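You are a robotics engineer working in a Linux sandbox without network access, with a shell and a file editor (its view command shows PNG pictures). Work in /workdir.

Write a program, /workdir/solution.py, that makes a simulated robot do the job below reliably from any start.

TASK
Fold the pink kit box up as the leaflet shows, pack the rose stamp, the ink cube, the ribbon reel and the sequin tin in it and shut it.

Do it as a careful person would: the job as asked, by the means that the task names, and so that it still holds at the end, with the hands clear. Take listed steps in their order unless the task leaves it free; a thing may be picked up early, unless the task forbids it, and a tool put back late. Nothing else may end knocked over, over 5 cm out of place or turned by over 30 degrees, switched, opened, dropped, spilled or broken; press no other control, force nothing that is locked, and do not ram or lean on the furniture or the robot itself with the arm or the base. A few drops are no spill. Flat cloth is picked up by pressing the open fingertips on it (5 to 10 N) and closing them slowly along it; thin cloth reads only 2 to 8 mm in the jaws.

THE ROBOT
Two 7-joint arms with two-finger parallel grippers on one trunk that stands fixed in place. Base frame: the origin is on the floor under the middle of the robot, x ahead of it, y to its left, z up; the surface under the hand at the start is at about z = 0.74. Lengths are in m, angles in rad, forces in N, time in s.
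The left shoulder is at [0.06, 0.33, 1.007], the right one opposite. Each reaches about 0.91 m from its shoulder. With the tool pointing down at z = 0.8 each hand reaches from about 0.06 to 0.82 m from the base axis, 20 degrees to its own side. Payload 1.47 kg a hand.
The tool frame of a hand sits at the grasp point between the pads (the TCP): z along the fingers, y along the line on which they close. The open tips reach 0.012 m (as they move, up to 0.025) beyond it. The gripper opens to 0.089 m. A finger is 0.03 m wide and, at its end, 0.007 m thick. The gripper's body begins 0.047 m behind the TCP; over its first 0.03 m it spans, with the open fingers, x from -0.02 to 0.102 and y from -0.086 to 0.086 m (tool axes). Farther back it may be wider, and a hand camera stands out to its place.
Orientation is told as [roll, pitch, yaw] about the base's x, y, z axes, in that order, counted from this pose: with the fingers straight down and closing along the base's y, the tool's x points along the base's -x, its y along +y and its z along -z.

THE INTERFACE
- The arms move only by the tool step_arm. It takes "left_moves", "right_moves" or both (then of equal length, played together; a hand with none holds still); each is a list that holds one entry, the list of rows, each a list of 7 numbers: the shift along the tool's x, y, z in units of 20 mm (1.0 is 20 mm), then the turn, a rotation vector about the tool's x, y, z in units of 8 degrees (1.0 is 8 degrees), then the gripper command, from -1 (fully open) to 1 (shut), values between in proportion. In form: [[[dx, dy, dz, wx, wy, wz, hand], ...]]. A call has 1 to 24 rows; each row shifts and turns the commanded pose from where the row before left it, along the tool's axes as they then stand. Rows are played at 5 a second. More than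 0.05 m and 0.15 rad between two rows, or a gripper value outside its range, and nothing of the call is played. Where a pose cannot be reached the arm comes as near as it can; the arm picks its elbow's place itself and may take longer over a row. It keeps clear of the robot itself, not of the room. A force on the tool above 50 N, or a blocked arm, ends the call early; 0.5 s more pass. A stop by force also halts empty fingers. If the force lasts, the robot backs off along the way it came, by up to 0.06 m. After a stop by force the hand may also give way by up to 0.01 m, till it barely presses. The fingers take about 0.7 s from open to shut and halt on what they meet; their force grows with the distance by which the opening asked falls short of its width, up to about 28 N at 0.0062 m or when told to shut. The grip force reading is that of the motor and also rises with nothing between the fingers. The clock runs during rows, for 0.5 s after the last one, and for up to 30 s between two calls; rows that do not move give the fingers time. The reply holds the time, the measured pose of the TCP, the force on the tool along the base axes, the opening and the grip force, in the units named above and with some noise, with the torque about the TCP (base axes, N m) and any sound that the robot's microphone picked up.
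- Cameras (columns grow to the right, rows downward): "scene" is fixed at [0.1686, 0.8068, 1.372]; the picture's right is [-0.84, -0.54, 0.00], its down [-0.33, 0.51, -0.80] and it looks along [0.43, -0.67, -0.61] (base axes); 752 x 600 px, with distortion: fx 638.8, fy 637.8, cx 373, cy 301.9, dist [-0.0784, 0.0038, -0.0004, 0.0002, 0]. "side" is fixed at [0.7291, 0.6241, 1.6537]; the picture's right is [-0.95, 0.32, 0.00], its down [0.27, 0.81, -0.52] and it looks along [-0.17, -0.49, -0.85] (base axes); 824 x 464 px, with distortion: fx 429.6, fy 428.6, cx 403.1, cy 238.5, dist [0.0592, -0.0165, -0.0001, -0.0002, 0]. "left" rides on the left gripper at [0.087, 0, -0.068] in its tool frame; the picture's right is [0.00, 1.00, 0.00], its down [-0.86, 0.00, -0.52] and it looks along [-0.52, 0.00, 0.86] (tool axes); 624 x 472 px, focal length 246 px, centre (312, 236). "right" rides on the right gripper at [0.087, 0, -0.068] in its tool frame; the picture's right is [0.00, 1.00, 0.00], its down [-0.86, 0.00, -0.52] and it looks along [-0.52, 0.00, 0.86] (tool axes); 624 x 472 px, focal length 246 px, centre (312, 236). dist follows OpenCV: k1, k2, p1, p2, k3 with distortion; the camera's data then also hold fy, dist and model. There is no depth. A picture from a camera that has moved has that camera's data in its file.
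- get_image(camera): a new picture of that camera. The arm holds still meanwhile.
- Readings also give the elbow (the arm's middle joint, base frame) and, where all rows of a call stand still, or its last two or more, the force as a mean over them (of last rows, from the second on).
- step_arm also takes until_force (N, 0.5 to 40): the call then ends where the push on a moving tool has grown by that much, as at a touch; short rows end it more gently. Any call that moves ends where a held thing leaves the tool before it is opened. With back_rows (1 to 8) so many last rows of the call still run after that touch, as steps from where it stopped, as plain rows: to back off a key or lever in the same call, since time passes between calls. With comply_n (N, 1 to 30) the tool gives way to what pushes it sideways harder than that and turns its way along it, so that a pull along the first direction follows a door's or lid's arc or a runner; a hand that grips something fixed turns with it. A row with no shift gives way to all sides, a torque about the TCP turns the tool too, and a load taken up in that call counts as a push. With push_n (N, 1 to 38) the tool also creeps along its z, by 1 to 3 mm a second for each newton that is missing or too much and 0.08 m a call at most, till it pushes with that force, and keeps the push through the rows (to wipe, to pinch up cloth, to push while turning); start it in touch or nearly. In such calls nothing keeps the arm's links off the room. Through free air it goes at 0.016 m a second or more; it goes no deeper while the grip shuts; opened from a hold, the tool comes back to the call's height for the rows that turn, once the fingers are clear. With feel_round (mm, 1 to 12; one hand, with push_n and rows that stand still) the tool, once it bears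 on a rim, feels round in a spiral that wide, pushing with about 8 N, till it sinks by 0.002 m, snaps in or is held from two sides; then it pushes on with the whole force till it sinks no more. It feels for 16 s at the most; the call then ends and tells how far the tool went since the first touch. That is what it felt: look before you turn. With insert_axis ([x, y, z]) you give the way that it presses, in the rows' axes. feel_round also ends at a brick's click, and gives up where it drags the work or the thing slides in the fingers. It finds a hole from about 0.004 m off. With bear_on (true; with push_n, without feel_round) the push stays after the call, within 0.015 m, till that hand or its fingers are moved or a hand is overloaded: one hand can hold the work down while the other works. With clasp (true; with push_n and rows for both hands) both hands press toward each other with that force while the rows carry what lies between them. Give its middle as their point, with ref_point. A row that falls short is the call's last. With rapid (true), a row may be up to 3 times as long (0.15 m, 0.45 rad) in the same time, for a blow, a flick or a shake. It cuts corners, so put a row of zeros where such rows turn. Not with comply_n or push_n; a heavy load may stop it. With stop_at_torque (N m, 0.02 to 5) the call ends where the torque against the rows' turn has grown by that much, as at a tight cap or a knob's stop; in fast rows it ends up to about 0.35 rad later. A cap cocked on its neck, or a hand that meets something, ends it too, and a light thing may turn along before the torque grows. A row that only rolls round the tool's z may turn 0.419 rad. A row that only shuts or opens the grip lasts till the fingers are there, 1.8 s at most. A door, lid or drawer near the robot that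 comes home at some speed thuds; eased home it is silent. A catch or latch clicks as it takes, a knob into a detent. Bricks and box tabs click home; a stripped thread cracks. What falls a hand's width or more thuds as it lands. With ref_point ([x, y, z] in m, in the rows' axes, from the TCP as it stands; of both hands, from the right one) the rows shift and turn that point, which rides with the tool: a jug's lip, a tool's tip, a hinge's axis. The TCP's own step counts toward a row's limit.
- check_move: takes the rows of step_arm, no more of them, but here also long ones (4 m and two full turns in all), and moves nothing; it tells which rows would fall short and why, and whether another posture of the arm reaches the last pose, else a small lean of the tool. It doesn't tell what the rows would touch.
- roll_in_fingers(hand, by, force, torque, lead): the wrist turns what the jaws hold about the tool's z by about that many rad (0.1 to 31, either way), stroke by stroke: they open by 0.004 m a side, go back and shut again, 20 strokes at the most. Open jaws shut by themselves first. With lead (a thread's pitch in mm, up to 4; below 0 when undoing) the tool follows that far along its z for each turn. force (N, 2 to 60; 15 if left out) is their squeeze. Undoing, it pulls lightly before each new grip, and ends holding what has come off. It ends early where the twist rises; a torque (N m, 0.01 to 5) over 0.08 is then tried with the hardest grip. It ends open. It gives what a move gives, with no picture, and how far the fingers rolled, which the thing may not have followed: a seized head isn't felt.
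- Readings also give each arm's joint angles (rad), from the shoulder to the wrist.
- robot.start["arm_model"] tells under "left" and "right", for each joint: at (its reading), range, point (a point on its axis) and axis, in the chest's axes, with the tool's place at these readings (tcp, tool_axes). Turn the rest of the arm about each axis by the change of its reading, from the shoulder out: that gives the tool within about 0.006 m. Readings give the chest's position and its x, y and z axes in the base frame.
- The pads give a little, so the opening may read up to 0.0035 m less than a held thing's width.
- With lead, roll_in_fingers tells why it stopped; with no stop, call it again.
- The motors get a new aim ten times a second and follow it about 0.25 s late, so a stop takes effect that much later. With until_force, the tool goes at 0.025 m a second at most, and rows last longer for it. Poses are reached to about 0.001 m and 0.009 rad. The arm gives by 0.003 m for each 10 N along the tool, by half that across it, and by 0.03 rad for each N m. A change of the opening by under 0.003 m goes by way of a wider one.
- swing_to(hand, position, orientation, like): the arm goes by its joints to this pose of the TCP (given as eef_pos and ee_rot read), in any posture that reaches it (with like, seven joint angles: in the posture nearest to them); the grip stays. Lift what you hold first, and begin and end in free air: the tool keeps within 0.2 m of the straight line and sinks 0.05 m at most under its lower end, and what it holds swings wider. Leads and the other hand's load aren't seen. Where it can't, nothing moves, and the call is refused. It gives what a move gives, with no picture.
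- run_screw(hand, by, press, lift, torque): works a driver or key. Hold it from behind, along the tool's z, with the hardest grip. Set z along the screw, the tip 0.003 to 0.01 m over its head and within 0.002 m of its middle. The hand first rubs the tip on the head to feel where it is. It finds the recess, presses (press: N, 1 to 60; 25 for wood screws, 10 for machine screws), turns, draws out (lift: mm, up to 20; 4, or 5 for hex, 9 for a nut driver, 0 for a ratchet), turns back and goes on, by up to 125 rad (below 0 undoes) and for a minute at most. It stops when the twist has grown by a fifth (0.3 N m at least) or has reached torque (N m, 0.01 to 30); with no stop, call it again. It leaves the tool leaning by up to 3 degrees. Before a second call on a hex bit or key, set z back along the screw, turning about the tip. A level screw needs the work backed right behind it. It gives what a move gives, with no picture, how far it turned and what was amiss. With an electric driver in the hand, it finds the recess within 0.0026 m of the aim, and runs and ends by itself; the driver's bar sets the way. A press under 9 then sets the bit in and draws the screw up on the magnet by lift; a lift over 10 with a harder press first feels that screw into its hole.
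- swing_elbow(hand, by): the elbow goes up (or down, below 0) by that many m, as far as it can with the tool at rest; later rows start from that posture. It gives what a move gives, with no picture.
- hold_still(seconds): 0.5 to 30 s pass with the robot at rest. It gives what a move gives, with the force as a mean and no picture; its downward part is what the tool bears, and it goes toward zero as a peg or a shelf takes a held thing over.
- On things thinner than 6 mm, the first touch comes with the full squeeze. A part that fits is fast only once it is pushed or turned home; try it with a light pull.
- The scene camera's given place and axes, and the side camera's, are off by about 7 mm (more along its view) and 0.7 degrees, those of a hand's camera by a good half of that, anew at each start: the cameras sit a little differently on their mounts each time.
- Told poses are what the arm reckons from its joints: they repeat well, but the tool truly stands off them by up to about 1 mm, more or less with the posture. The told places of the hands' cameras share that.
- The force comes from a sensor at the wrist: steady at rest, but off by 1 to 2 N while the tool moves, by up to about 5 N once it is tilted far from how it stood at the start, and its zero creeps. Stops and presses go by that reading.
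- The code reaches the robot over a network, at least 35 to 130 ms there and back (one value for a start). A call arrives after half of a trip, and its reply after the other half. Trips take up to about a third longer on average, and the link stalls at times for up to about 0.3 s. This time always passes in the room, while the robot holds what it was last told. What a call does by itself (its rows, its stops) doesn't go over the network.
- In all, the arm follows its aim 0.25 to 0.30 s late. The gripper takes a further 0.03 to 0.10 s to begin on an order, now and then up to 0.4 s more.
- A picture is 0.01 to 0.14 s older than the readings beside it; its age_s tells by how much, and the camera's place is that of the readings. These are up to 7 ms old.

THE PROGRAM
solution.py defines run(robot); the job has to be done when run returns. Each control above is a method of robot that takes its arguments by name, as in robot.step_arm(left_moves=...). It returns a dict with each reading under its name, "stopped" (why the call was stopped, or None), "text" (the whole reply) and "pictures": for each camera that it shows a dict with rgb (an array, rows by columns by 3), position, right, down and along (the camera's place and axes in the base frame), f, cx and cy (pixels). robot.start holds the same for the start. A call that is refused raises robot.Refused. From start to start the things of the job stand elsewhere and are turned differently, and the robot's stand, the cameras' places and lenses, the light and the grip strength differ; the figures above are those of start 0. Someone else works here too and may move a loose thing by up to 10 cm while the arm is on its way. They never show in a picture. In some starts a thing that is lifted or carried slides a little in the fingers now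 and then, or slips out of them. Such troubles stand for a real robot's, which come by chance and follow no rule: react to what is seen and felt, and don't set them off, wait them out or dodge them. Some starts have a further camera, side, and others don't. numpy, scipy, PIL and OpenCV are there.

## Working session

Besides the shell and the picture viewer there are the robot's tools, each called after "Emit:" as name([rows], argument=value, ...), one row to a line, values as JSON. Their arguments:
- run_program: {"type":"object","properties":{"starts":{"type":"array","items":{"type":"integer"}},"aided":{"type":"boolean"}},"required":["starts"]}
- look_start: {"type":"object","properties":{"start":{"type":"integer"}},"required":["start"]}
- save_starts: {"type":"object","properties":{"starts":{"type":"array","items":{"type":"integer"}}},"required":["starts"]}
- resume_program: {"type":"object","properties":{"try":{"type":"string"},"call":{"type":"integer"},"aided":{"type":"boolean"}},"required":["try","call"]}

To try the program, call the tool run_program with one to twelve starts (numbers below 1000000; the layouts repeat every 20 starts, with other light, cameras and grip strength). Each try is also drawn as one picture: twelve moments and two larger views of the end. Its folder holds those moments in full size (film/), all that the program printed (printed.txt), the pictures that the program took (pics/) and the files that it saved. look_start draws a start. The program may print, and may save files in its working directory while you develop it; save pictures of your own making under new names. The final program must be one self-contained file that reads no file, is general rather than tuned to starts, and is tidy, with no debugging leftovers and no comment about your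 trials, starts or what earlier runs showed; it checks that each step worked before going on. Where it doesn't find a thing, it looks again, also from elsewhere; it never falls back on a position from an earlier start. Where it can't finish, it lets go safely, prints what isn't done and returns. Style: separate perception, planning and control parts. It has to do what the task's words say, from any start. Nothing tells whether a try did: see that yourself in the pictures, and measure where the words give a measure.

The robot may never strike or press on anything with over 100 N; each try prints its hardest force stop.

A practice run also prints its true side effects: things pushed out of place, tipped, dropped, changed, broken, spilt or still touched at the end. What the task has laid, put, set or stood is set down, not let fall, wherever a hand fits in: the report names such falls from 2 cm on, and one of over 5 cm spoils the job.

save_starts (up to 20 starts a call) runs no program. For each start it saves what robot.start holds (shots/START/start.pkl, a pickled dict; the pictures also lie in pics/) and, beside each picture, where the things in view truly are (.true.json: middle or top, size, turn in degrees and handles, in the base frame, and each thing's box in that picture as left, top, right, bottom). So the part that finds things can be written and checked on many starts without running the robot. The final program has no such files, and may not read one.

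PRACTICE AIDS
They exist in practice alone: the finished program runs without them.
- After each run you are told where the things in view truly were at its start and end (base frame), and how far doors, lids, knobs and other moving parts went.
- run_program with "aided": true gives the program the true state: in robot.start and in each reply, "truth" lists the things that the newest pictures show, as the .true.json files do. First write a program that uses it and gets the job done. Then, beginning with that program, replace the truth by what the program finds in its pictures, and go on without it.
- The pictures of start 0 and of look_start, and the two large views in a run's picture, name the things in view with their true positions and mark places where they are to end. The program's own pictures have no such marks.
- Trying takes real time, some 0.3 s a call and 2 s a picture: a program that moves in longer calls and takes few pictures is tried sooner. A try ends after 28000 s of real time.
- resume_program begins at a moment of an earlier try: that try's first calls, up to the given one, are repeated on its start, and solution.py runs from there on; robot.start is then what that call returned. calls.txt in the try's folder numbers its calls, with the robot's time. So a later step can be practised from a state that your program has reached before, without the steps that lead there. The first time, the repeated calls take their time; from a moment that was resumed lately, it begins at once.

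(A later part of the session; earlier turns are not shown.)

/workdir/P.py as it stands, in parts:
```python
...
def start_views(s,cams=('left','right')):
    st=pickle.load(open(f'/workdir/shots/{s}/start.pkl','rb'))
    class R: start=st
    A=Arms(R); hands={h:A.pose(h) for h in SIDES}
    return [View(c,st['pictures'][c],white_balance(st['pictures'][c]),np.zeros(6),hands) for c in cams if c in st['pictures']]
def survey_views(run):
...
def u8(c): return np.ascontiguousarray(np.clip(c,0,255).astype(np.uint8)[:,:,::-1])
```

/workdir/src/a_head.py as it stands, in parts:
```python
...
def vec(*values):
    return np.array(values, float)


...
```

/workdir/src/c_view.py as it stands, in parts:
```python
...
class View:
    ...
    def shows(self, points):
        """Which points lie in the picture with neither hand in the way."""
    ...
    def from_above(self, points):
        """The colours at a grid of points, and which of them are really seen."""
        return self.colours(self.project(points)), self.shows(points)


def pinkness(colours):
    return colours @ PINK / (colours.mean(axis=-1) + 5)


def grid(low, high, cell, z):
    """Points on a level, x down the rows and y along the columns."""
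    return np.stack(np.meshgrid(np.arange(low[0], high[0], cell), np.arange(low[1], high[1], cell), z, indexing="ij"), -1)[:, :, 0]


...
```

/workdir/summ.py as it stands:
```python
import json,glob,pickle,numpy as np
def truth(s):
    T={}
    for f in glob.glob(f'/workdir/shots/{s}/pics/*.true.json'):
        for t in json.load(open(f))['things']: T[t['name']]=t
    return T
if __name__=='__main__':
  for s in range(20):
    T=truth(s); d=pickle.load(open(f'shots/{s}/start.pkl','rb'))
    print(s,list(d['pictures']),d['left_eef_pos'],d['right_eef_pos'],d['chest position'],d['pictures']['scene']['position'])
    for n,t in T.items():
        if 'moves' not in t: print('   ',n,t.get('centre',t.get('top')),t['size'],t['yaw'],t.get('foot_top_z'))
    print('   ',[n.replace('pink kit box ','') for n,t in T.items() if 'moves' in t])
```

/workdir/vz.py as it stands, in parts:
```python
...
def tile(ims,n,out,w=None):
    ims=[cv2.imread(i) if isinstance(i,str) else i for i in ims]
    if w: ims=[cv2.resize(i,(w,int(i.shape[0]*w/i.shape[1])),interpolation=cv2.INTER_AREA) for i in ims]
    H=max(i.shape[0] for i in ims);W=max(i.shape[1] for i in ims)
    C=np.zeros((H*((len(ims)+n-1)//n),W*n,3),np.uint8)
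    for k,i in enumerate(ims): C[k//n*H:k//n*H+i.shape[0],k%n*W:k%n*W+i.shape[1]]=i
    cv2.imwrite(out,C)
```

View /workdir/v/o.png

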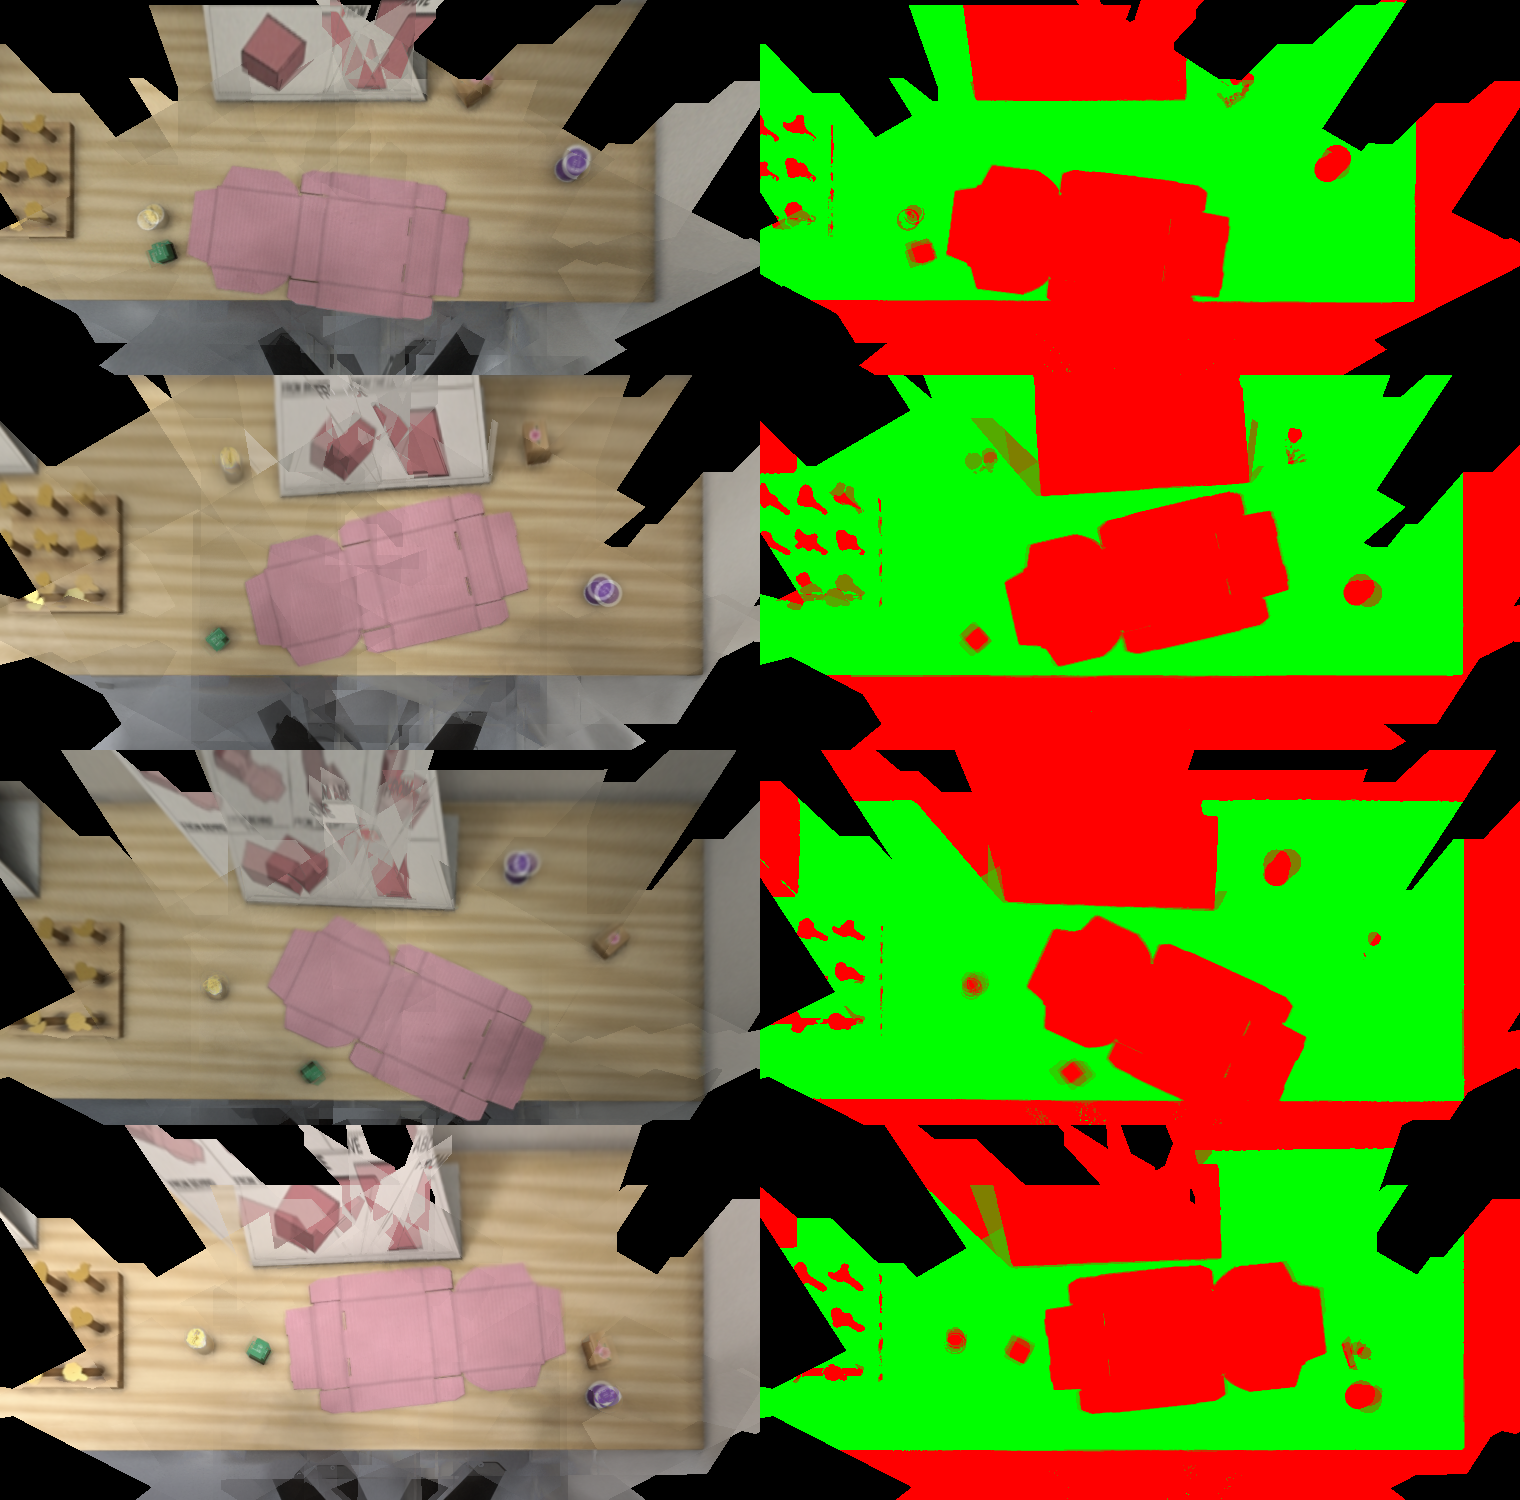

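```bash
cd /workdir && cat > v/a.py <<'E'
from P import *
ims=[]
N=('rose stamp','ink cube','ribbon reel','sequin tin')
for n in N:
  for s in (0,3,5,8,9,10,13):
    T=truth(s); c=np.array(T[n]['centre'])*1000
    G=grid(c[:2]-50,c[:2]+49.9,1.,762.)
    best=sorted(start_views(s),key=lambda v: np.linalg.norm(v.eye-c)+1000*(1-v.shows(G).mean()))[0]
    for v in (best,start_views(s,('scene',))[0]):
        col,sh=v.from_above(G); ims.append(u8(col*(.6+.4*sh[...,None])))
for n in N:
  k=0
  for run,s in (('043_start29',9),('043_start37',17),('043_start25',5),('043_start30',10)):
    if n==N[0]: globals()[run]=survey_views(run)
    V,f,q=globals()[run]; c=np.array(truth(s)[n]['centre'])*1000
    G=grid(c[:2]-50,c[:2]+49.9,1.,762.)
    for v in V[2:10]:
        col,sh=v.from_above(G)
        if sh.mean()>.8 and k<14: ims.append(u8(col)); k+=1
  ims+=[ims[0]*0]*(14-k)
tile(ims,14,'v/o.png')
E
./py v/a.py; ls runs/041_start7/pics runs/042_start7/pics | grep png | tr '\n' ' '
```

```text
232_scene.png 233_side.png 240_scene.png 245_side.png 250_scene.png 251_side.png 262_scene.png 263_side.png 274_scene.png 275_side.png 279_side.png 280_scene.png 281_side.png 294_side.png 318_side.png 
```

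View /workdir/v/o.png

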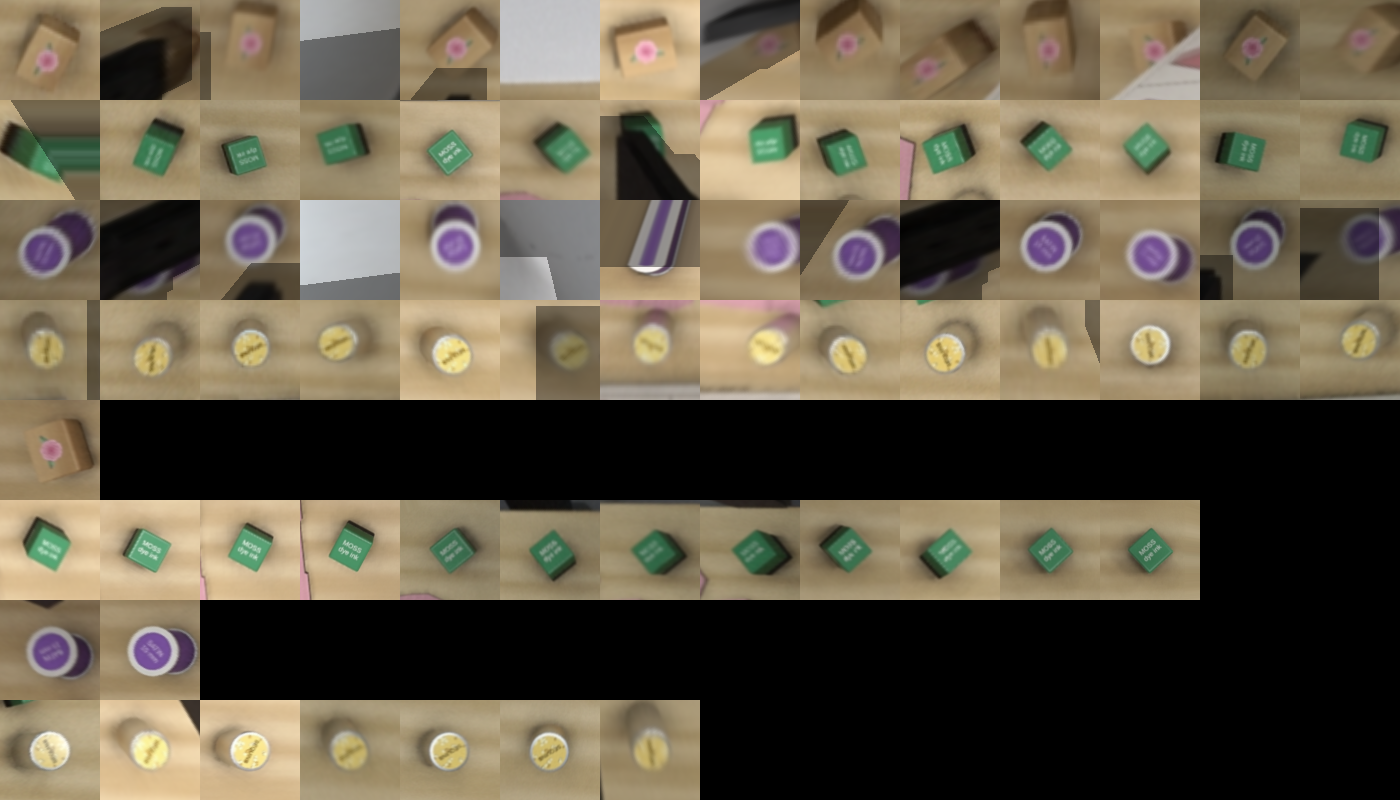

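```bash
cd /workdir && cat > v/a.py <<'E'
from P import *
N=('rose stamp','ink cube','ribbon reel','sequin tin')
def tint(c):
    l=np.log(c+8); return np.stack([l[...,0]-l[...,1],l[...,2]-l[...,1],l[...,1]],-1)
ZN={'rose stamp':[(0,8),(14,20),(35,45)],'ink cube':[(0,8),(8,15),(28,38)],'ribbon reel':[(0,16),(20,23),(30,40)],'sequin tin':[(0,15),(18.5,20.5),(25,35)]}
key={'rose stamp':(1,1,0),'ink cube':(-1,0,0.5),'ribbon reel':(0,1,-.3),'sequin tin':(-1,-.5,1)}
for n in N:
  R=[]
  for s in range(20):
    T=truth(s); c=np.array(T[n]['centre'])*1000
    G=grid(c[:2]-60,c[:2]+60.1,1.,762.)
    for v in start_views(s):
        col,sh=v.from_above(G)
        if sh[35:85,35:85].mean()<.99: continue
        t=tint(col); k=ndimage.gaussian_filter(t@key[n],9)[50:71,50:71]; i,j=np.unravel_index(k.argmax(),k.shape)
        r=np.hypot(*(np.indices((121,121))-np.array([i+50,j+50])[:,None,None]))
        z=np.array([t[(r>=a)&(r<=b)].mean(0) for a,b in ZN[n]]); z[:,2]-=z[0,2]; R.append(z.ravel())
  R=np.array(R); print(n,len(R)); print(np.percentile(R,[0,15,50,85,100],axis=0))
E
./py v/a.py
```

```text
rose stamp 19
[[ 0.31  0.03  0.    0.14 -0.3   0.04  0.11 -0.3  -0.21]
 [ 0.34  0.07  0.    0.17 -0.3   0.04  0.13 -0.29 -0.05]
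 [ 0.35  0.1   0.    0.17 -0.29  0.06  0.15 -0.27  0.  ]
 [ 0.36  0.11  0.    0.18 -0.28  0.07  0.16 -0.24  0.04]
 [ 0.38  0.12  0.    0.19 -0.25  0.09  0.17 -0.2   0.09]]
ink cube 18
[[-0.45 -0.26  0.   -0.56 -0.32 -0.12  0.08 -0.27 -0.18]
 [-0.42 -0.25  0.   -0.53 -0.32 -0.11  0.09 -0.26 -0.13]
 [-0.4  -0.24  0.   -0.5  -0.3  -0.09  0.11 -0.24 -0.05]
 [-0.35 -0.22  0.   -0.46 -0.29 -0.08  0.12 -0.23 -0.03]
 [-0.32 -0.2   0.   -0.45 -0.27 -0.08  0.12 -0.22 -0.02]]
ribbon reel 19
[[ 0.21  0.35  0.    0.01 -0.02  0.31  0.12 -0.25  0.11]
 [ 0.27  0.46  0.    0.03  0.01  0.59  0.12 -0.23  0.16]
 [ 0.29  0.49  0.    0.04  0.03  0.64  0.14 -0.17  0.2 ]
 [ 0.3   0.51  0.    0.05  0.04  0.69  0.16 -0.12  0.31]
 [ 0.31  0.52  0.    0.08  0.06  0.71  0.17 -0.11  0.32]]
sequin tin 21
[[ 0.04 -0.47  0.    0.04 -0.24 -0.19  0.1  -0.27 -0.35]
 [ 0.08 -0.45  0.    0.06 -0.22 -0.17  0.11 -0.26 -0.28]
 [ 0.09 -0.43  0.    0.07 -0.18 -0.14  0.12 -0.25 -0.26]
 [ 0.1  -0.39  0.    0.08 -0.13 -0.08  0.13 -0.22 -0.23]
 [ 0.11 -0.35  0.    0.09 -0.08 -0.04  0.16 -0.2  -0.21]]
```

```bash
cd /workdir && cat >> src/b_model.py <<'E'
# rings: the look of a thing's top from its middle outward, as outer radius, red and blue over green, and brightness (logs).
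# green: the radii between which its green parts tell its turn, and their angle to its length.
Kind = namedtuple("Kind", "size symmetry rings green corner")
KINDS = {
    "rose stamp": Kind(vec(56, 44, 22), 2, [(10.5, 0.32, 0.07, 0), (20, 0.17, -0.28, 0.05)], (11, 18, 0), (36, -27)),
    "ink cube": Kind(vec(34, 34, 21), 4, [(9, -0.40, -0.24, 0), (18, -0.48, -0.29, -0.1)], (15, 24, 45), (-36, 39)),
    "ribbon reel": Kind(vec(50, 50, 20), 0, [(18, 0.28, 0.47, 0), (24, 0.04, 0.04, 0.6)], None, (-36, -24)),
    "sequin tin": Kind(vec(41, 41, 22), 0, [(17.5, 0.09, -0.43, 0), (20.5, 0.06, -0.17, -0.1), (26, 0.15, -0.2, -0.35)], None, (36, 36)),
}


E
cat > src/c_zz.py <<'E'
# =============================================================================
# Perception: the table and the things on it
# =============================================================================

def tint(colours):
    """Red over green, blue over green and brightness, as logarithms."""
    red, green, blue = np.moveaxis(np.log(colours + 8), -1, 0)
    return np.stack([red - green, blue - green, green], axis=-1)


def is_wood(colours):
    return (np.abs(tint(colours)[..., 1] + 0.28) < 0.16) & (np.abs(pinkness(colours)) < 0.06)


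def ring_mismatch(tints, shown, kind, cell):
    """For each cell of a view from above, how unlike a thing's top its surroundings are."""
    reach = int(kind.rings[-1][0] / cell) + 1
    radius = cell * np.hypot(*np.mgrid[-reach:reach + 1, -reach:reach + 1])
    inner, squares, brighter = 0 * radius, [], []
    for outer, *expected in kind.rings:
        disc = np.clip((outer - radius) / cell + 0.5, 0, 1)
        ring, inner = (disc - inner) / (disc - inner).sum(), disc
        off = (tints - expected) * (1, 1, 0.4)
        squares.append(cv2.filter2D((off ** 2).sum(axis=-1) + ~shown, -1, ring))
        brighter.append(cv2.filter2D(off[..., 2], -1, ring))
    return np.mean(squares, axis=0) - np.mean(brighter, axis=0) ** 2


E
cat > v/a.py <<'E'
from P import *
R={n:[] for n in KINDS}; Fp={n:[] for n in KINDS}
t0=time.time()
for s in range(20):
    T=truth(s)
    for v in start_views(s,('left','right','scene')):
        G=grid((250,-650),(950,700),2.,761.5); col,sh=v.from_above(G); t=tint(col)
        for n,k in KINDS.items():
            m=ring_mismatch(t,sh,k,2.); c=np.array(T[n]['centre'])*1000
            near=np.linalg.norm(G[...,:2]-c[:2],axis=-1)<35
            if sh[near].mean()>.97: R[n].append((round(float(np.sqrt(m[near].min())),3),s,v.camera[0]))
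            m[near]=9; Fp[n].append((round(float(np.sqrt(m.min())),3),s,v.camera[0],G.reshape(-1,3)[m.argmin()][:2].tolist()))
print(time.time()-t0)
for n in KINDS: print(n,len(R[n]),np.percentile([r[0] for r in R[n]],[0,50,80]),sorted(R[n])[-9:]); print('   false',sorted(Fp[n])[:4])
E
./py v/a.py
```

```text
44.25590205192566
rose stamp 31 [0.1  0.1  0.11] [(0.106, 16, 's'), (0.108, 0, 'l'), (0.108, 0, 'r'), (0.108, 16, 'r'), (0.11, 9, 'r'), (0.111, 6, 'r'), (0.116, 13, 'r'), (0.143, 10, 's'), (0.296, 5, 's')]
   false [(0.132, 9, 's', [834.0, -212.0]), (0.184, 1, 'r', [734.0, -108.0]), (0.184, 10, 'l', [688.0, -234.0]), (0.186, 1, 's', [748.0, -94.0])]
ink cube 38 [0.1  0.13 0.14] [(0.137, 17, 'r'), (0.137, 17, 's'), (0.138, 9, 'l'), (0.141, 3, 'l'), (0.151, 13, 'l'), (0.153, 9, 's'), (0.155, 13, 's'), (0.161, 5, 'l'), (0.163, 0, 's')]
   false [(0.132, 12, 's', [726.0, 376.0]), (0.301, 8, 's', [608.0, 332.0]), (0.346, 2, 'r', [610.0, 234.0]), (0.347, 17, 's', [568.0, 260.0])]
ribbon reel 33 [0.12 0.13 0.14] [(0.134, 8, 's'), (0.134, 15, 's'), (0.137, 15, 'r'), (0.139, 12, 'l'), (0.142, 19, 'r'), (0.154, 6, 'l'), (0.156, 14, 'r'), (0.168, 16, 'r'), (0.251, 12, 's')]
   false [(0.147, 12, 's', [588.0, -308.0]), (0.178, 6, 's', [794.0, -374.0]), (0.259, 8, 's', [412.0, -368.0]), (0.262, 13, 's', [570.0, -346.0])]
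sequin tin 40 [0.09 0.1  0.11] [(0.114, 16, 'l'), (0.117, 14, 's'), (0.12, 7, 's'), (0.122, 10, 's'), (0.124, 8, 'r'), (0.125, 2, 'l'), (0.127, 4, 'l'), (0.136, 17, 's'), (0.156, 15, 's')]
   false [(0.099, 12, 's', [652.0, 398.0]), (0.129, 0, 's', [420.0, -98.0]), (0.131, 0, 'l', [494.0, 558.0]), (0.131, 0, 'r', [642.0, 342.0])]
```

```bash
cd /workdir && tail -12 src/b_model.py && cat > v/a.py <<'E'
from P import *
def rm(tints, shown, kind, cell, wv, wb):
    reach = int(kind.rings[-1][0] / cell) + 1
    radius = cell * np.hypot(*np.mgrid[-reach:reach + 1, -reach:reach + 1])
    t=(tints*np.float32((1,1,wb))); L=np.dstack([t,(t**2).sum(-1)+3*(~shown)]).astype(np.float32)
    inner=0*radius; off=[]; var=[]
    for outer,*e in kind.rings:
        disc = np.clip((outer - radius) / cell + 0.5, 0, 1)
        ring, inner = (disc - inner) / (disc - inner).sum(), disc
        m=cv2.filter2D(L,-1,ring); off.append(m[...,:3]-np.multiply(e,(1,1,wb))); var.append(m[...,3]-(m[...,:3]**2).sum(-1))
    off=np.array(off); off[...,2]-=off[...,2].mean(0)
    return (off**2).sum(-1).mean(0)+wv*np.mean(var,0)
D=[]
for s in range(20):
    T=truth(s)
    for v in start_views(s,('left','right')):
        G=grid((250,-650),(950,700),2.,761.5); col,sh=v.from_above(G); D.append((s,v.camera[0],T,tint(col),sh))
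for wv,wb in ((.1,.5),):
  for n,k in KINDS.items():
    R=[];Fp=[]
    for s,cam,T,t,sh in D:
            m=rm(t,sh,k,2.,wv,wb); c=np.array(T[n]['centre'])*1000
            near=np.linalg.norm(G[...,:2]-c[:2],axis=-1)<35
            if sh[near].mean()>.97: R.append((round(float(np.sqrt(m[near].min())),3),s,cam))
            m[near]=9; Fp.append((round(float(np.sqrt(m.min())),3),s,cam,G.reshape(-1,3)[m.argmin()][:2].tolist()))
    print(wv,wb,n,len(R),np.percentile([r[0] for r in R],[0,50,80])*100,sorted(R)[-4:]); print('   false',sorted(Fp)[:4])
E
./py v/a.py
```

```text
# rings: the look of a thing's top from its middle outward, as outer radius, red and blue over green, and brightness (logs).
# green: the radii between which its green parts tell its turn, and their angle to its length.
Kind = namedtuple("Kind", "size symmetry rings green corner")
KINDS = {
    "rose stamp": Kind(vec(56, 44, 22), 2, [(10.5, 0.32, 0.07, 0), (20, 0.17, -0.28, 0.05)], (11, 18, 0), (36, -27)),
    "ink cube": Kind(vec(34, 34, 21), 4, [(9, -0.40, -0.24, 0), (18, -0.48, -0.29, -0.1)], (15, 24, 45), (-36, 39)),
    "ribbon reel": Kind(vec(50, 50, 20), 0, [(18, 0.28, 0.47, 0), (24, 0.04, 0.04, 0.6)], None, (-36, -24)),
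    "sequin tin": Kind(vec(41, 41, 22), 0, [(17.5, 0.09, -0.43, 0), (20.5, 0.06, -0.17, -0.1), (26, 0.15, -0.2, -0.35)], None, (36, 36)),
}


0.1 0.5 rose stamp 19 [3.9  4.8  5.32] [(0.055, 3, 'r'), (0.056, 9, 'r'), (0.056, 12, 'l'), (0.06, 10, 'r')]
   false [(0.139, 10, 'l', [690.0, -236.0]), (0.14, 10, 'r', [692.0, -254.0]), (0.14, 13, 'l', [592.0, -272.0]), (0.141, 0, 'l', [580.0, -124.0])]
0.1 0.5 ink cube 18 [4.6  5.8  6.36] [(0.064, 17, 'r'), (0.066, 4, 'l'), (0.069, 11, 'l'), (0.085, 5, 'l')]
   false [(0.245, 2, 'r', [610.0, 234.0]), (0.345, 0, 'r', [710.0, 438.0]), (0.387, 6, 'l', [572.0, 302.0]), (0.408, 12, 'r', [680.0, 332.0])]
0.1 0.5 ribbon reel 19 [4.3 5.7 6.4] [(0.064, 16, 'r'), (0.065, 18, 'l'), (0.068, 18, 'r'), (0.1, 6, 'l')]
   false [(0.169, 9, 'l', [648.0, -334.0]), (0.172, 0, 'l', [686.0, -320.0]), (0.178, 1, 'l', [656.0, -274.0]), (0.184, 2, 'l', [680.0, -282.0])]
0.1 0.5 sequin tin 21 [5.2 6.2 7.6] [(0.078, 2, 'l'), (0.083, 16, 'l'), (0.088, 8, 'r'), (0.098, 4, 'l')]
   false [(0.117, 0, 'l', [408.0, -102.0]), (0.12, 1, 'l', [454.0, -48.0]), (0.123, 10, 'l', [406.0, -208.0]), (0.123, 17, 'l', [358.0, -196.0])]
```

```bash
cd /workdir && for r in 022 024 025 027 028 029 039 040; do echo "=== $r"; sed -n '/^def run/,$p' runs/${r}_start7/solution.py; done; cat runs/025_start7/printed.txt | cut -c1-150; cat runs/027_start7/printed.txt | cut -c1-150 | head -24;  cat runs/028_start7/printed.txt runs/029_start7/printed.txt | cut -c1-150
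```

```text
=== 022
def run(robot):
    J=Job(spy(robot)); L,F=J.L,J.F; A=J.arms
    J.park(L,200); J.park(F,-200)
    J.shove(Frame([447+95,-80,740.3],0,1)); J.side(1); J.side(-1); J.look('side')
    J.ear(F,-1); J.ear(F,1)
    J.rise(L); J.hold(F,0,-150,OPEN,10,25); J.look(L)
    J.ear(L,1); J.ear(L,-1); J.rise(F); J.look('side')
    J.front(); J.look(F); J.look(L)
=== 024
def run(robot):
    J=Job(spy(robot)); L,F=J.L,J.F; A=J.arms
    J.side(-1)
    J.rise(L); J.look('side'); J.hold(F,0,-150,OPEN,10,25); J.look(L)
    J.ear(L,1); J.ear(L,-1); J.rise(F); J.look('side')
    J.hold(L,0,55,60,22,32)
    J.ear(F,-1); J.ear(F,1)
    J.front(); J.look(F); J.look(L)
=== 025
def run(robot):
    J=Job(spy(robot)); L,F=J.L,J.F; A=J.arms
    J.rise(L); J.look('side'); J.hold(F,0,-150,OPEN,10,25); J.look(L)
    J.ear(L,1); J.ear(L,-1); J.rise(F); J.look('side')
    J.hold(L,0,55,60,22,32)
    J.ear(F,-1); J.ear(F,1)
    J.front(); J.look(F); J.look(L)
=== 027
def run(robot):
    J=Job(spy(robot)); L,F=J.L,J.F; A=J.arms
    J.front(); J.look(F); J.look(L)
=== 028
def run(robot):
    J=Job(spy(robot)); L,F=J.L,J.F; A=J.arms
    J.roll2(); J.look(F); J.look(L)
=== 029
def run(robot):
    s=J=Job(spy(robot)); L,F=J.L,J.F; A=J.arms
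    s.look(L)
    for x in (0,45,-45):
        s.reach(F,tip_pose([x,-84,62],hand_axes(-Y),0),80)
        for i in range(9):
            A.shift(F,-2.5*Z); show(s,f'down{x}',F)
            if A.force(F)[2]>32: break
        s.rise(F,80); show(s,'clear',F)
        if A.clicks: break
    s.look(L)
=== 039
def run(robot):
    s=J=Job(spy(robot)); L,F=J.L,J.F; A=J.arms
    s.wing(-1); flap2(s); back2(s); s.go(L,[tip_pose([0,300,250],hand_axes(X),OPEN)]); s.go(F,[tip_pose([0,-200,150],hand_axes(X),OPEN)]); pack(s)
=== 040
def run(robot):
    s=J=Job(spy(robot)); L,F=J.L,J.F; A=J.arms
    flap2(s); back2(s); s.go(L,[tip_pose([0,300,250],hand_axes(X),OPEN)]); s.go(F,[tip_pose([0,-200,150],hand_axes(X),OPEN)]); pack(s)
hold t126 c8 tip -2.2,-137.0,4.1 g89 F -1.2,0.7,24.3 box 542,-82,0 LS=86 RS=84 LFE=-11 LBE=-11
ear t133 c11 tip 75.7,58.8,10.3 g20 F 1.3,-0.3,-1.0 box 542,-82,0 RS=89 RBE=158
rel t136 c13 tip 73.1,124.2,90.5 g60 F -0.2,-0.2,-0.3 box 542,-82,0 RS=84 RBE=84
ear t142 c15 tip -77.5,58.6,10.6 g21 F 0.3,-0.1,-0.1 box 542,-82,0 LBE=160
rel t145 c17 tip -74.5,124.2,91.2 g60 F -0.2,0.1,-0.1 box 542,-82,0 LBE=84
hold t156 c24 tip -2.0,42.8,7.4 g64 F -0.5,-1.0,30.6 box 542,-82,0 
ear t163 c26 tip -77.3,-58.4,10.2 g20 F 0.6,0.1,0.3 box 542,-82,0 LS=88 LFE=160
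rel t167 c28 tip -73.7,-122.8,90.3 g60 F -0.2,-0.1,-0.1 box 542,-82,0 LS=86 LFE=86
ear t173 c30 tip 77.1,-58.8,9.9 g21 F 0.2,-0.3,-0.3 box 542,-82,0 RS=87 RFE=159
rel t176 c32 tip 74.2,-124.8,89.9 g60 F -0.1,-0.3,-0.1 box 542,-82,0 RS=84 RFE=84
z 0.6 edge -1.0 t184 c35 tip 0.5,-150.7,3.3 g89 F -0.8,-6.0,1.9 box 542,-82,0 
nail t185 c36 tip 0.4,-143.7,29.2 g89 F -0.5,-12.2,3.3 box 542,-82,0 IW=14 WT=14
nail50 t186 c37 tip 0.4,-133.1,40.3 g89 F -2.3,-10.1,6.5 box 542,-82,0 IW=29 WT=20
nail65 t187 c38 tip 0.6,-121.7,44.8 g89 F -3.2,-7.8,8.7 box 542,-81,0 IW=47 WT=18
nail80 t188 c39 tip 0.5,-109.6,46.2 g89 F -4.5,-4.8,9.4 box 542,-81,0 IW=65 WT=15
nail95 t189 c40 tip 0.4,-96.4,42.6 g89 F -1.5,-1.9,6.9 box 542,-81,0 IW=84
rel t191 c41 tip -0.7,-160.9,17.9 g89 F 0.1,-0.1,0.6 box 542,-81,0 IW=40 WT=5
strad t197 c44 tip -0.6,-157.5,13.6 g5 F 0.2,0.6,0.3 box 542,-81,0 
cr20,62 t199 c45 tip -0.6,-151.9,34.7 g6 F -0.3,-1.4,-1.1 box 542,-81,0 IW=48 WT=9 FW=11
cr45,80 t200 c46 tip -0.6,-134.7,57.0 g6 F -0.1,-2.1,-2.1 box 542,-81,0 FW=32
cr70,98 t202 c47 tip -0.8,-109.3,71.9 g7 F -1.5,-3.2,0.8 box 542,-81,0 IW=44 FW=56
cr96,116 t203 c48 tip -0.4,-77.6,75.7 g8 F -1.4,-2.7,3.7 box 542,-81,0 IW=40 FW=81 LFE=88 RFE=88
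rel t206 c49 tip -0.3,-131.2,107.8 g25 F 0.1,-0.3,-0.1 box 542,-81,0 WT=6 FW=37 LFE=86 RFE=84
behind t208 c50 tip -0.6,-157.8,58.1 g4 F -0.1,-0.5,0.3 box 542,-81,0 
roll(45, 4, 42, 45, 5) t209 c51 tip -0.5,-143.4,57.1 g21 F 0.1,-0.1,0.1 box 542,-81,0 IW=42 FW=42
roll(55, 6, 48, 45, 7) t211 c52 tip -0.3,-130.0,61.7 g26 F 0.2,-0.9,0.3 box 542,-81,0 IW=46 FW=52
roll(65, 8, 56, 45, 8) t212 c53 tip -0.4,-114.7,62.2 g31 F 0.3,-1.1,1.9 box 542,-81,0 IW=55 WT=9 FW=60 RS=83
roll(74, 11, 66, 45, 8) t214 c54 tip -0.7,-100.6,58.1 g35 F 0.1,-1.8,1.9 box 542,-81,0 IW=64 WT=12 FW=69 RFE=85
roll(82, 14, 78, 45, 7) t215 c55 tip -0.5,-88.2,49.8 g38 F -1.5,-1.1,3.2 box 542,-81,0 IW=76 WT=14 FW=78 LFE=88 RFE=87
roll(86, 24, 86, 40, 4) t217 c56 tip -0.4,-82.8,43.8 g36 F -0.5,-0.5,4.5 box 542,-81,0 IW=89 WT=17 FW=82
roll(87, 45, 88, 30, 2) t218 c57 tip -0.3,-80.9,38.9 g30 F -1.8,0.3,5.9 box 542,-81,0 IW=107 FW=86 RS=85 RFE=89
roll(88, 60, 90, 18) t219 c58 tip -0.1,-80.9,35.9 g22 F -0.9,2.0,6.0 box 542,-81,0 IW=127 WT=15 FW=90 LFE=90
roll(89, 72, 95, 8) t220 c59 tip -0.2,-80.4,36.0 g18 F -2.4,4.3,8.9 box 542,-81,0 IW=129 WT=20 RS=87
roll(90, 85, 95, 0) t222 c60 tip 0.1,-81.9,34.0 g15 F -2.8,5.9,8.1 box 542,-81,0 IW=126 WT=34
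shut t223 c61 tip -0.2,-83.6,31.9 g12 F -2.7,4.1,6.3 box 542,-81,0 WT=45
open t225 c62 tip 0.3,-82.7,33.6 g30 F -0.7,0.9,2.5 box 542,-81,0 IW=112 WT=34 FW=88
z 0.5 edge -0.8 t184 c4 tip 0.6,-150.9,3.2 g89 F -0.1,-5.2,1.7 box 542,-82,0 LS=86 RS=84 LFE=86 RFE=84 LBE=84 RBE=83
nail t186 c5 tip 0.6,-136.6,38.4 g89 F -2.1,-9.4,4.0 box 542,-82,0 IW=20 WT=23
rel t187 c6 tip 0.2,-162.9,9.5 g89 F -0.3,0.0,0.3 box 542,-82,0 IW=5 WT=6
in t189 c7 tip 0.8,-149.1,3.3 g89 F 1.1,-1.8,1.2 box 542,-82,0 
a32 t190 c8 tip 0.2,-140.8,28.9 g89 F 0.1,-5.1,1.0 box 542,-82,0 IW=13 WT=16 FW=6
a60 t192 c9 tip 0.3,-122.2,46.1 g89 F -1.4,-4.8,2.6 box 542,-82,0 IW=21 WT=37
a112 t194 c10 tip 0.3,-78.1,47.2 g89 F -0.5,-2.6,1.3 box 542,-82,0 IW=19 WT=92
rel t196 c11 tip 0.3,-154.5,43.6 g89 F -0.4,-0.1,0.1 box 542,-82,0 IW=8 WT=44 FW=1
strad t202 c14 tip -1.2,-155.3,18.3 g6 F -0.2,0.1,0.1 box 542,-82,0 
cr20,62 t203 c15 tip -0.7,-148.7,37.6 g6 F -0.4,-1.1,-1.0 box 542,-82,0 WT=54 FW=8
cr45,80 t204 c16 tip -1.4,-131.3,58.1 g7 F -1.1,-2.5,-1.8 box 542,-82,0 WT=57 FW=27
cr70,98 t206 c17 tip -1.2,-106.4,71.5 g8 F -1.4,-2.7,-1.0 box 542,-82,0 WT=54 FW=50
cr96,116 t207 c18 tip -1.1,-75.3,73.5 g9 F -2.6,-3.4,1.8 box 542,-81,0 FW=74 LFE=88 RFE=87
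rel t211 c19 tip -1.0,-125.6,108.5 g25 F 0.0,-0.1,-0.1 box 542,-81,0 WT=45 FW=33 LFE=86 RFE=84
behind t213 c20 tip -1.2,-153.6,57.7 g9 F -0.2,-0.4,0.0 box 542,-81,0 
up t216 c21 tip -0.2,-82.6,43.4 g43 F 0.1,-0.5,4.3 box 542,-81,0 IW=14 WT=79 FW=77 LFE=88 RFE=96
roll(86, 88, 20, 40, 3, 24) t217 c22 tip -1.0,-78.7,37.9 g40 F -0.4,-0.4,5.6 box 542,-81,0 IW=17 WT=88 FW=81 LS=89 RS=90 LFE=90 RFE=99
roll(87, 90, 42, 30, 1, 24) t219 c23 tip -0.9,-78.7,37.4 g34 F -4.8,-1.1,13.9 box 542,-81,0 IW=40 WT=78 RS=92 LFE=89 RFE=96
roll(88, 90, 60, 18, 0, 25) t220 c24 tip -0.4,-79.7,32.6 g23 F 2.3,2.1,3.7 box 542,-81,0 IW=85 WT=60 FW=86 RS=89 RFE=89
  [25] stopped in row 2 (right hand): the held thing left the tool; the commanded pose is now the measured one
roll(89, 88, 78, 8, 0, 27) t223 c26 tip -1.3,-81.6,26.1 g17 F -0.3,3.0,0.7 box 542,-81,0 WT=80 FW=89
roll(90, 85, 95, 0, 0, 29) t224 c27 tip -1.3,-82.8,26.4 g16 F -2.7,5.4,4.4 box 542,-81,0 IW=87
shut t225 c28 tip -1.3,-83.2,26.5 g15 F -4.1,4.2,6.8 box 542,-82,0 IW=92 WT=77
down t226 c29 tip -1.2,-83.3,26.5 g14 F -5.0,4.6,8.0 box 542,-82,0 IW=94
behind t213 c2 tip 0.7,-154.5,58.2 g9.5 F -0.1,-0.1,-0.1 box 542,-81,0 IW=8 WT=45 FW=33 LS=86 RS=83 LFE=86 RFE=84 LBE=84 RBE=83
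up t217 c3 tip 0.7,-83.4,44.2 g42.8 F 0.9,-0.7,3.7 box 542,-81,0 IW=15 WT=79 FW=75 LFE=88 RFE=93
roll(86, 88, 20, 40, 2, 24) t218 c4 tip 0.9,-79.6,38.7 g39.5 F -1.8,-1.5,5.6 box 542,-81,0 IW=18 WT=88 FW=79 LS=89 RS=90 LFE=90 RFE=96
roll(88, 85, 45, 30, 0, 24) t219 c5 tip 0.9,-79.8,36.0 g33.6 F -1.8,-1.2,8.1 box 542,-81,0 IW=51 WT=71 FW=81 RS=92 RFE=95
roll(89, 80, 68, 18, 0, 27) t220 c6 tip 0.9,-80.0,34.4 g26.3 F -3.8,-1.2,11.6 box 542,-81,0 IW=92 WT=45 FW=86
  [7] stopped in row 2 (right hand): the held thing left the tool; the commanded pose is now the measured one
roll(90, 78, 78, 6, 0, 34) t222 c8 tip 0.4,-79.5,24.2 g23.5 F 1.6,2.0,0.8 box 542,-81,0 IW=80 WT=73 FW=88 RS=88 RFE=89
roll(90, 72, 95, 0, 0, 36) t224 c9 tip -0.4,-83.3,20.9 g18.8 F 0.6,1.1,1.2 box 542,-81,0 IW=87 WT=78
shut t225 c10 tip -0.2,-85.8,21.2 g9.2 F -2.2,-4.9,3.3 box 542,-81,0 IW=110 WT=70 FW=90
down t226 c11 tip -0.2,-86.1,21.1 g9.2 F -2.8,-4.1,8.4 box 542,-81,0 
down t227 c12 tip -0.2,-86.1,21.0 g9.2 F -4.7,-3.7,11.6 box 542,-81,0 
down t227 c13 tip -0.2,-86.0,21.0 g9.2 F -6.3,-4.5,15.5 box 542,-81,0 
down t228 c14 tip -0.1,-86.0,21.0 g9.2 F -9.2,-5.5,21.2 box 542,-81,0 
down t229 c15 tip -0.0,-86.0,20.9 g9.2 F -11.9,-6.4,25.4 box 542,-81,0 
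down t230 c16 tip -0.0,-85.9,20.8 g9.2 F -14.4,-7.4,31.6 box 543,-81,0 IW=109 WT=72
open t232 c17 tip 0.2,-86.2,20.9 g30.5 F 0.0,-0.3,-0.1 box 543,-81,0 IW=107
clear t233 c18 tip 0.2,-83.0,100.4 g30.5 F 0.0,-0.2,-0.2 box 543,-81,0 
down0 t238 c4 tip -0.6,-84.3,58.1 g0.0 F -0.1,-0.1,-0.1 box 543,-81,0 IW=107 WT=72 FW=90 LS=88 RS=88 LFE=90 RFE=90 LBE=84 RBE=83
down0 t238 c5 tip -0.3,-84.4,55.9 g0.0 F -0.3,-0.5,0.7 box 543,-81,0 
down0 t239 c6 tip 0.0,-84.0,55.4 g0.0 F -1.2,-1.1,4.1 box 543,-81,0 IW=104 WT=74
  [7] heard: click, click
down0 t240 c7 tip 0.2,-83.7,54.3 g0.0 F -2.8,-1.1,7.2 box 543,-81,0 IW=99 WT=80
down0 t241 c8 tip 0.3,-83.7,54.2 g0.0 F -3.1,-0.9,9.9 box 543,-81,0 
down0 t242 c9 tip -0.1,-83.0,54.2 g0.0 F -7.9,-1.4,16.3 box 543,-81,0 
down0 t242 c10 tip -0.1,-82.9,53.8 g0.0 F -9.9,-2.3,20.0 box 543,-81,0 IW=96 WT=83
down0 t243 c11 tip 0.1,-82.8,53.7 g0.0 F -11.9,-2.8,23.7 box 543,-81,0 IW=94 WT=86
down0 t244 c12 tip 0.2,-82.7,53.5 g0.0 F -13.7,-3.5,27.7 box 543,-81,0 IW=92 WT=88
clear t245 c13 tip -0.5,-84.5,78.7 g0.0 F 0.0,-0.4,-0.2 box 543,-81,0 
```

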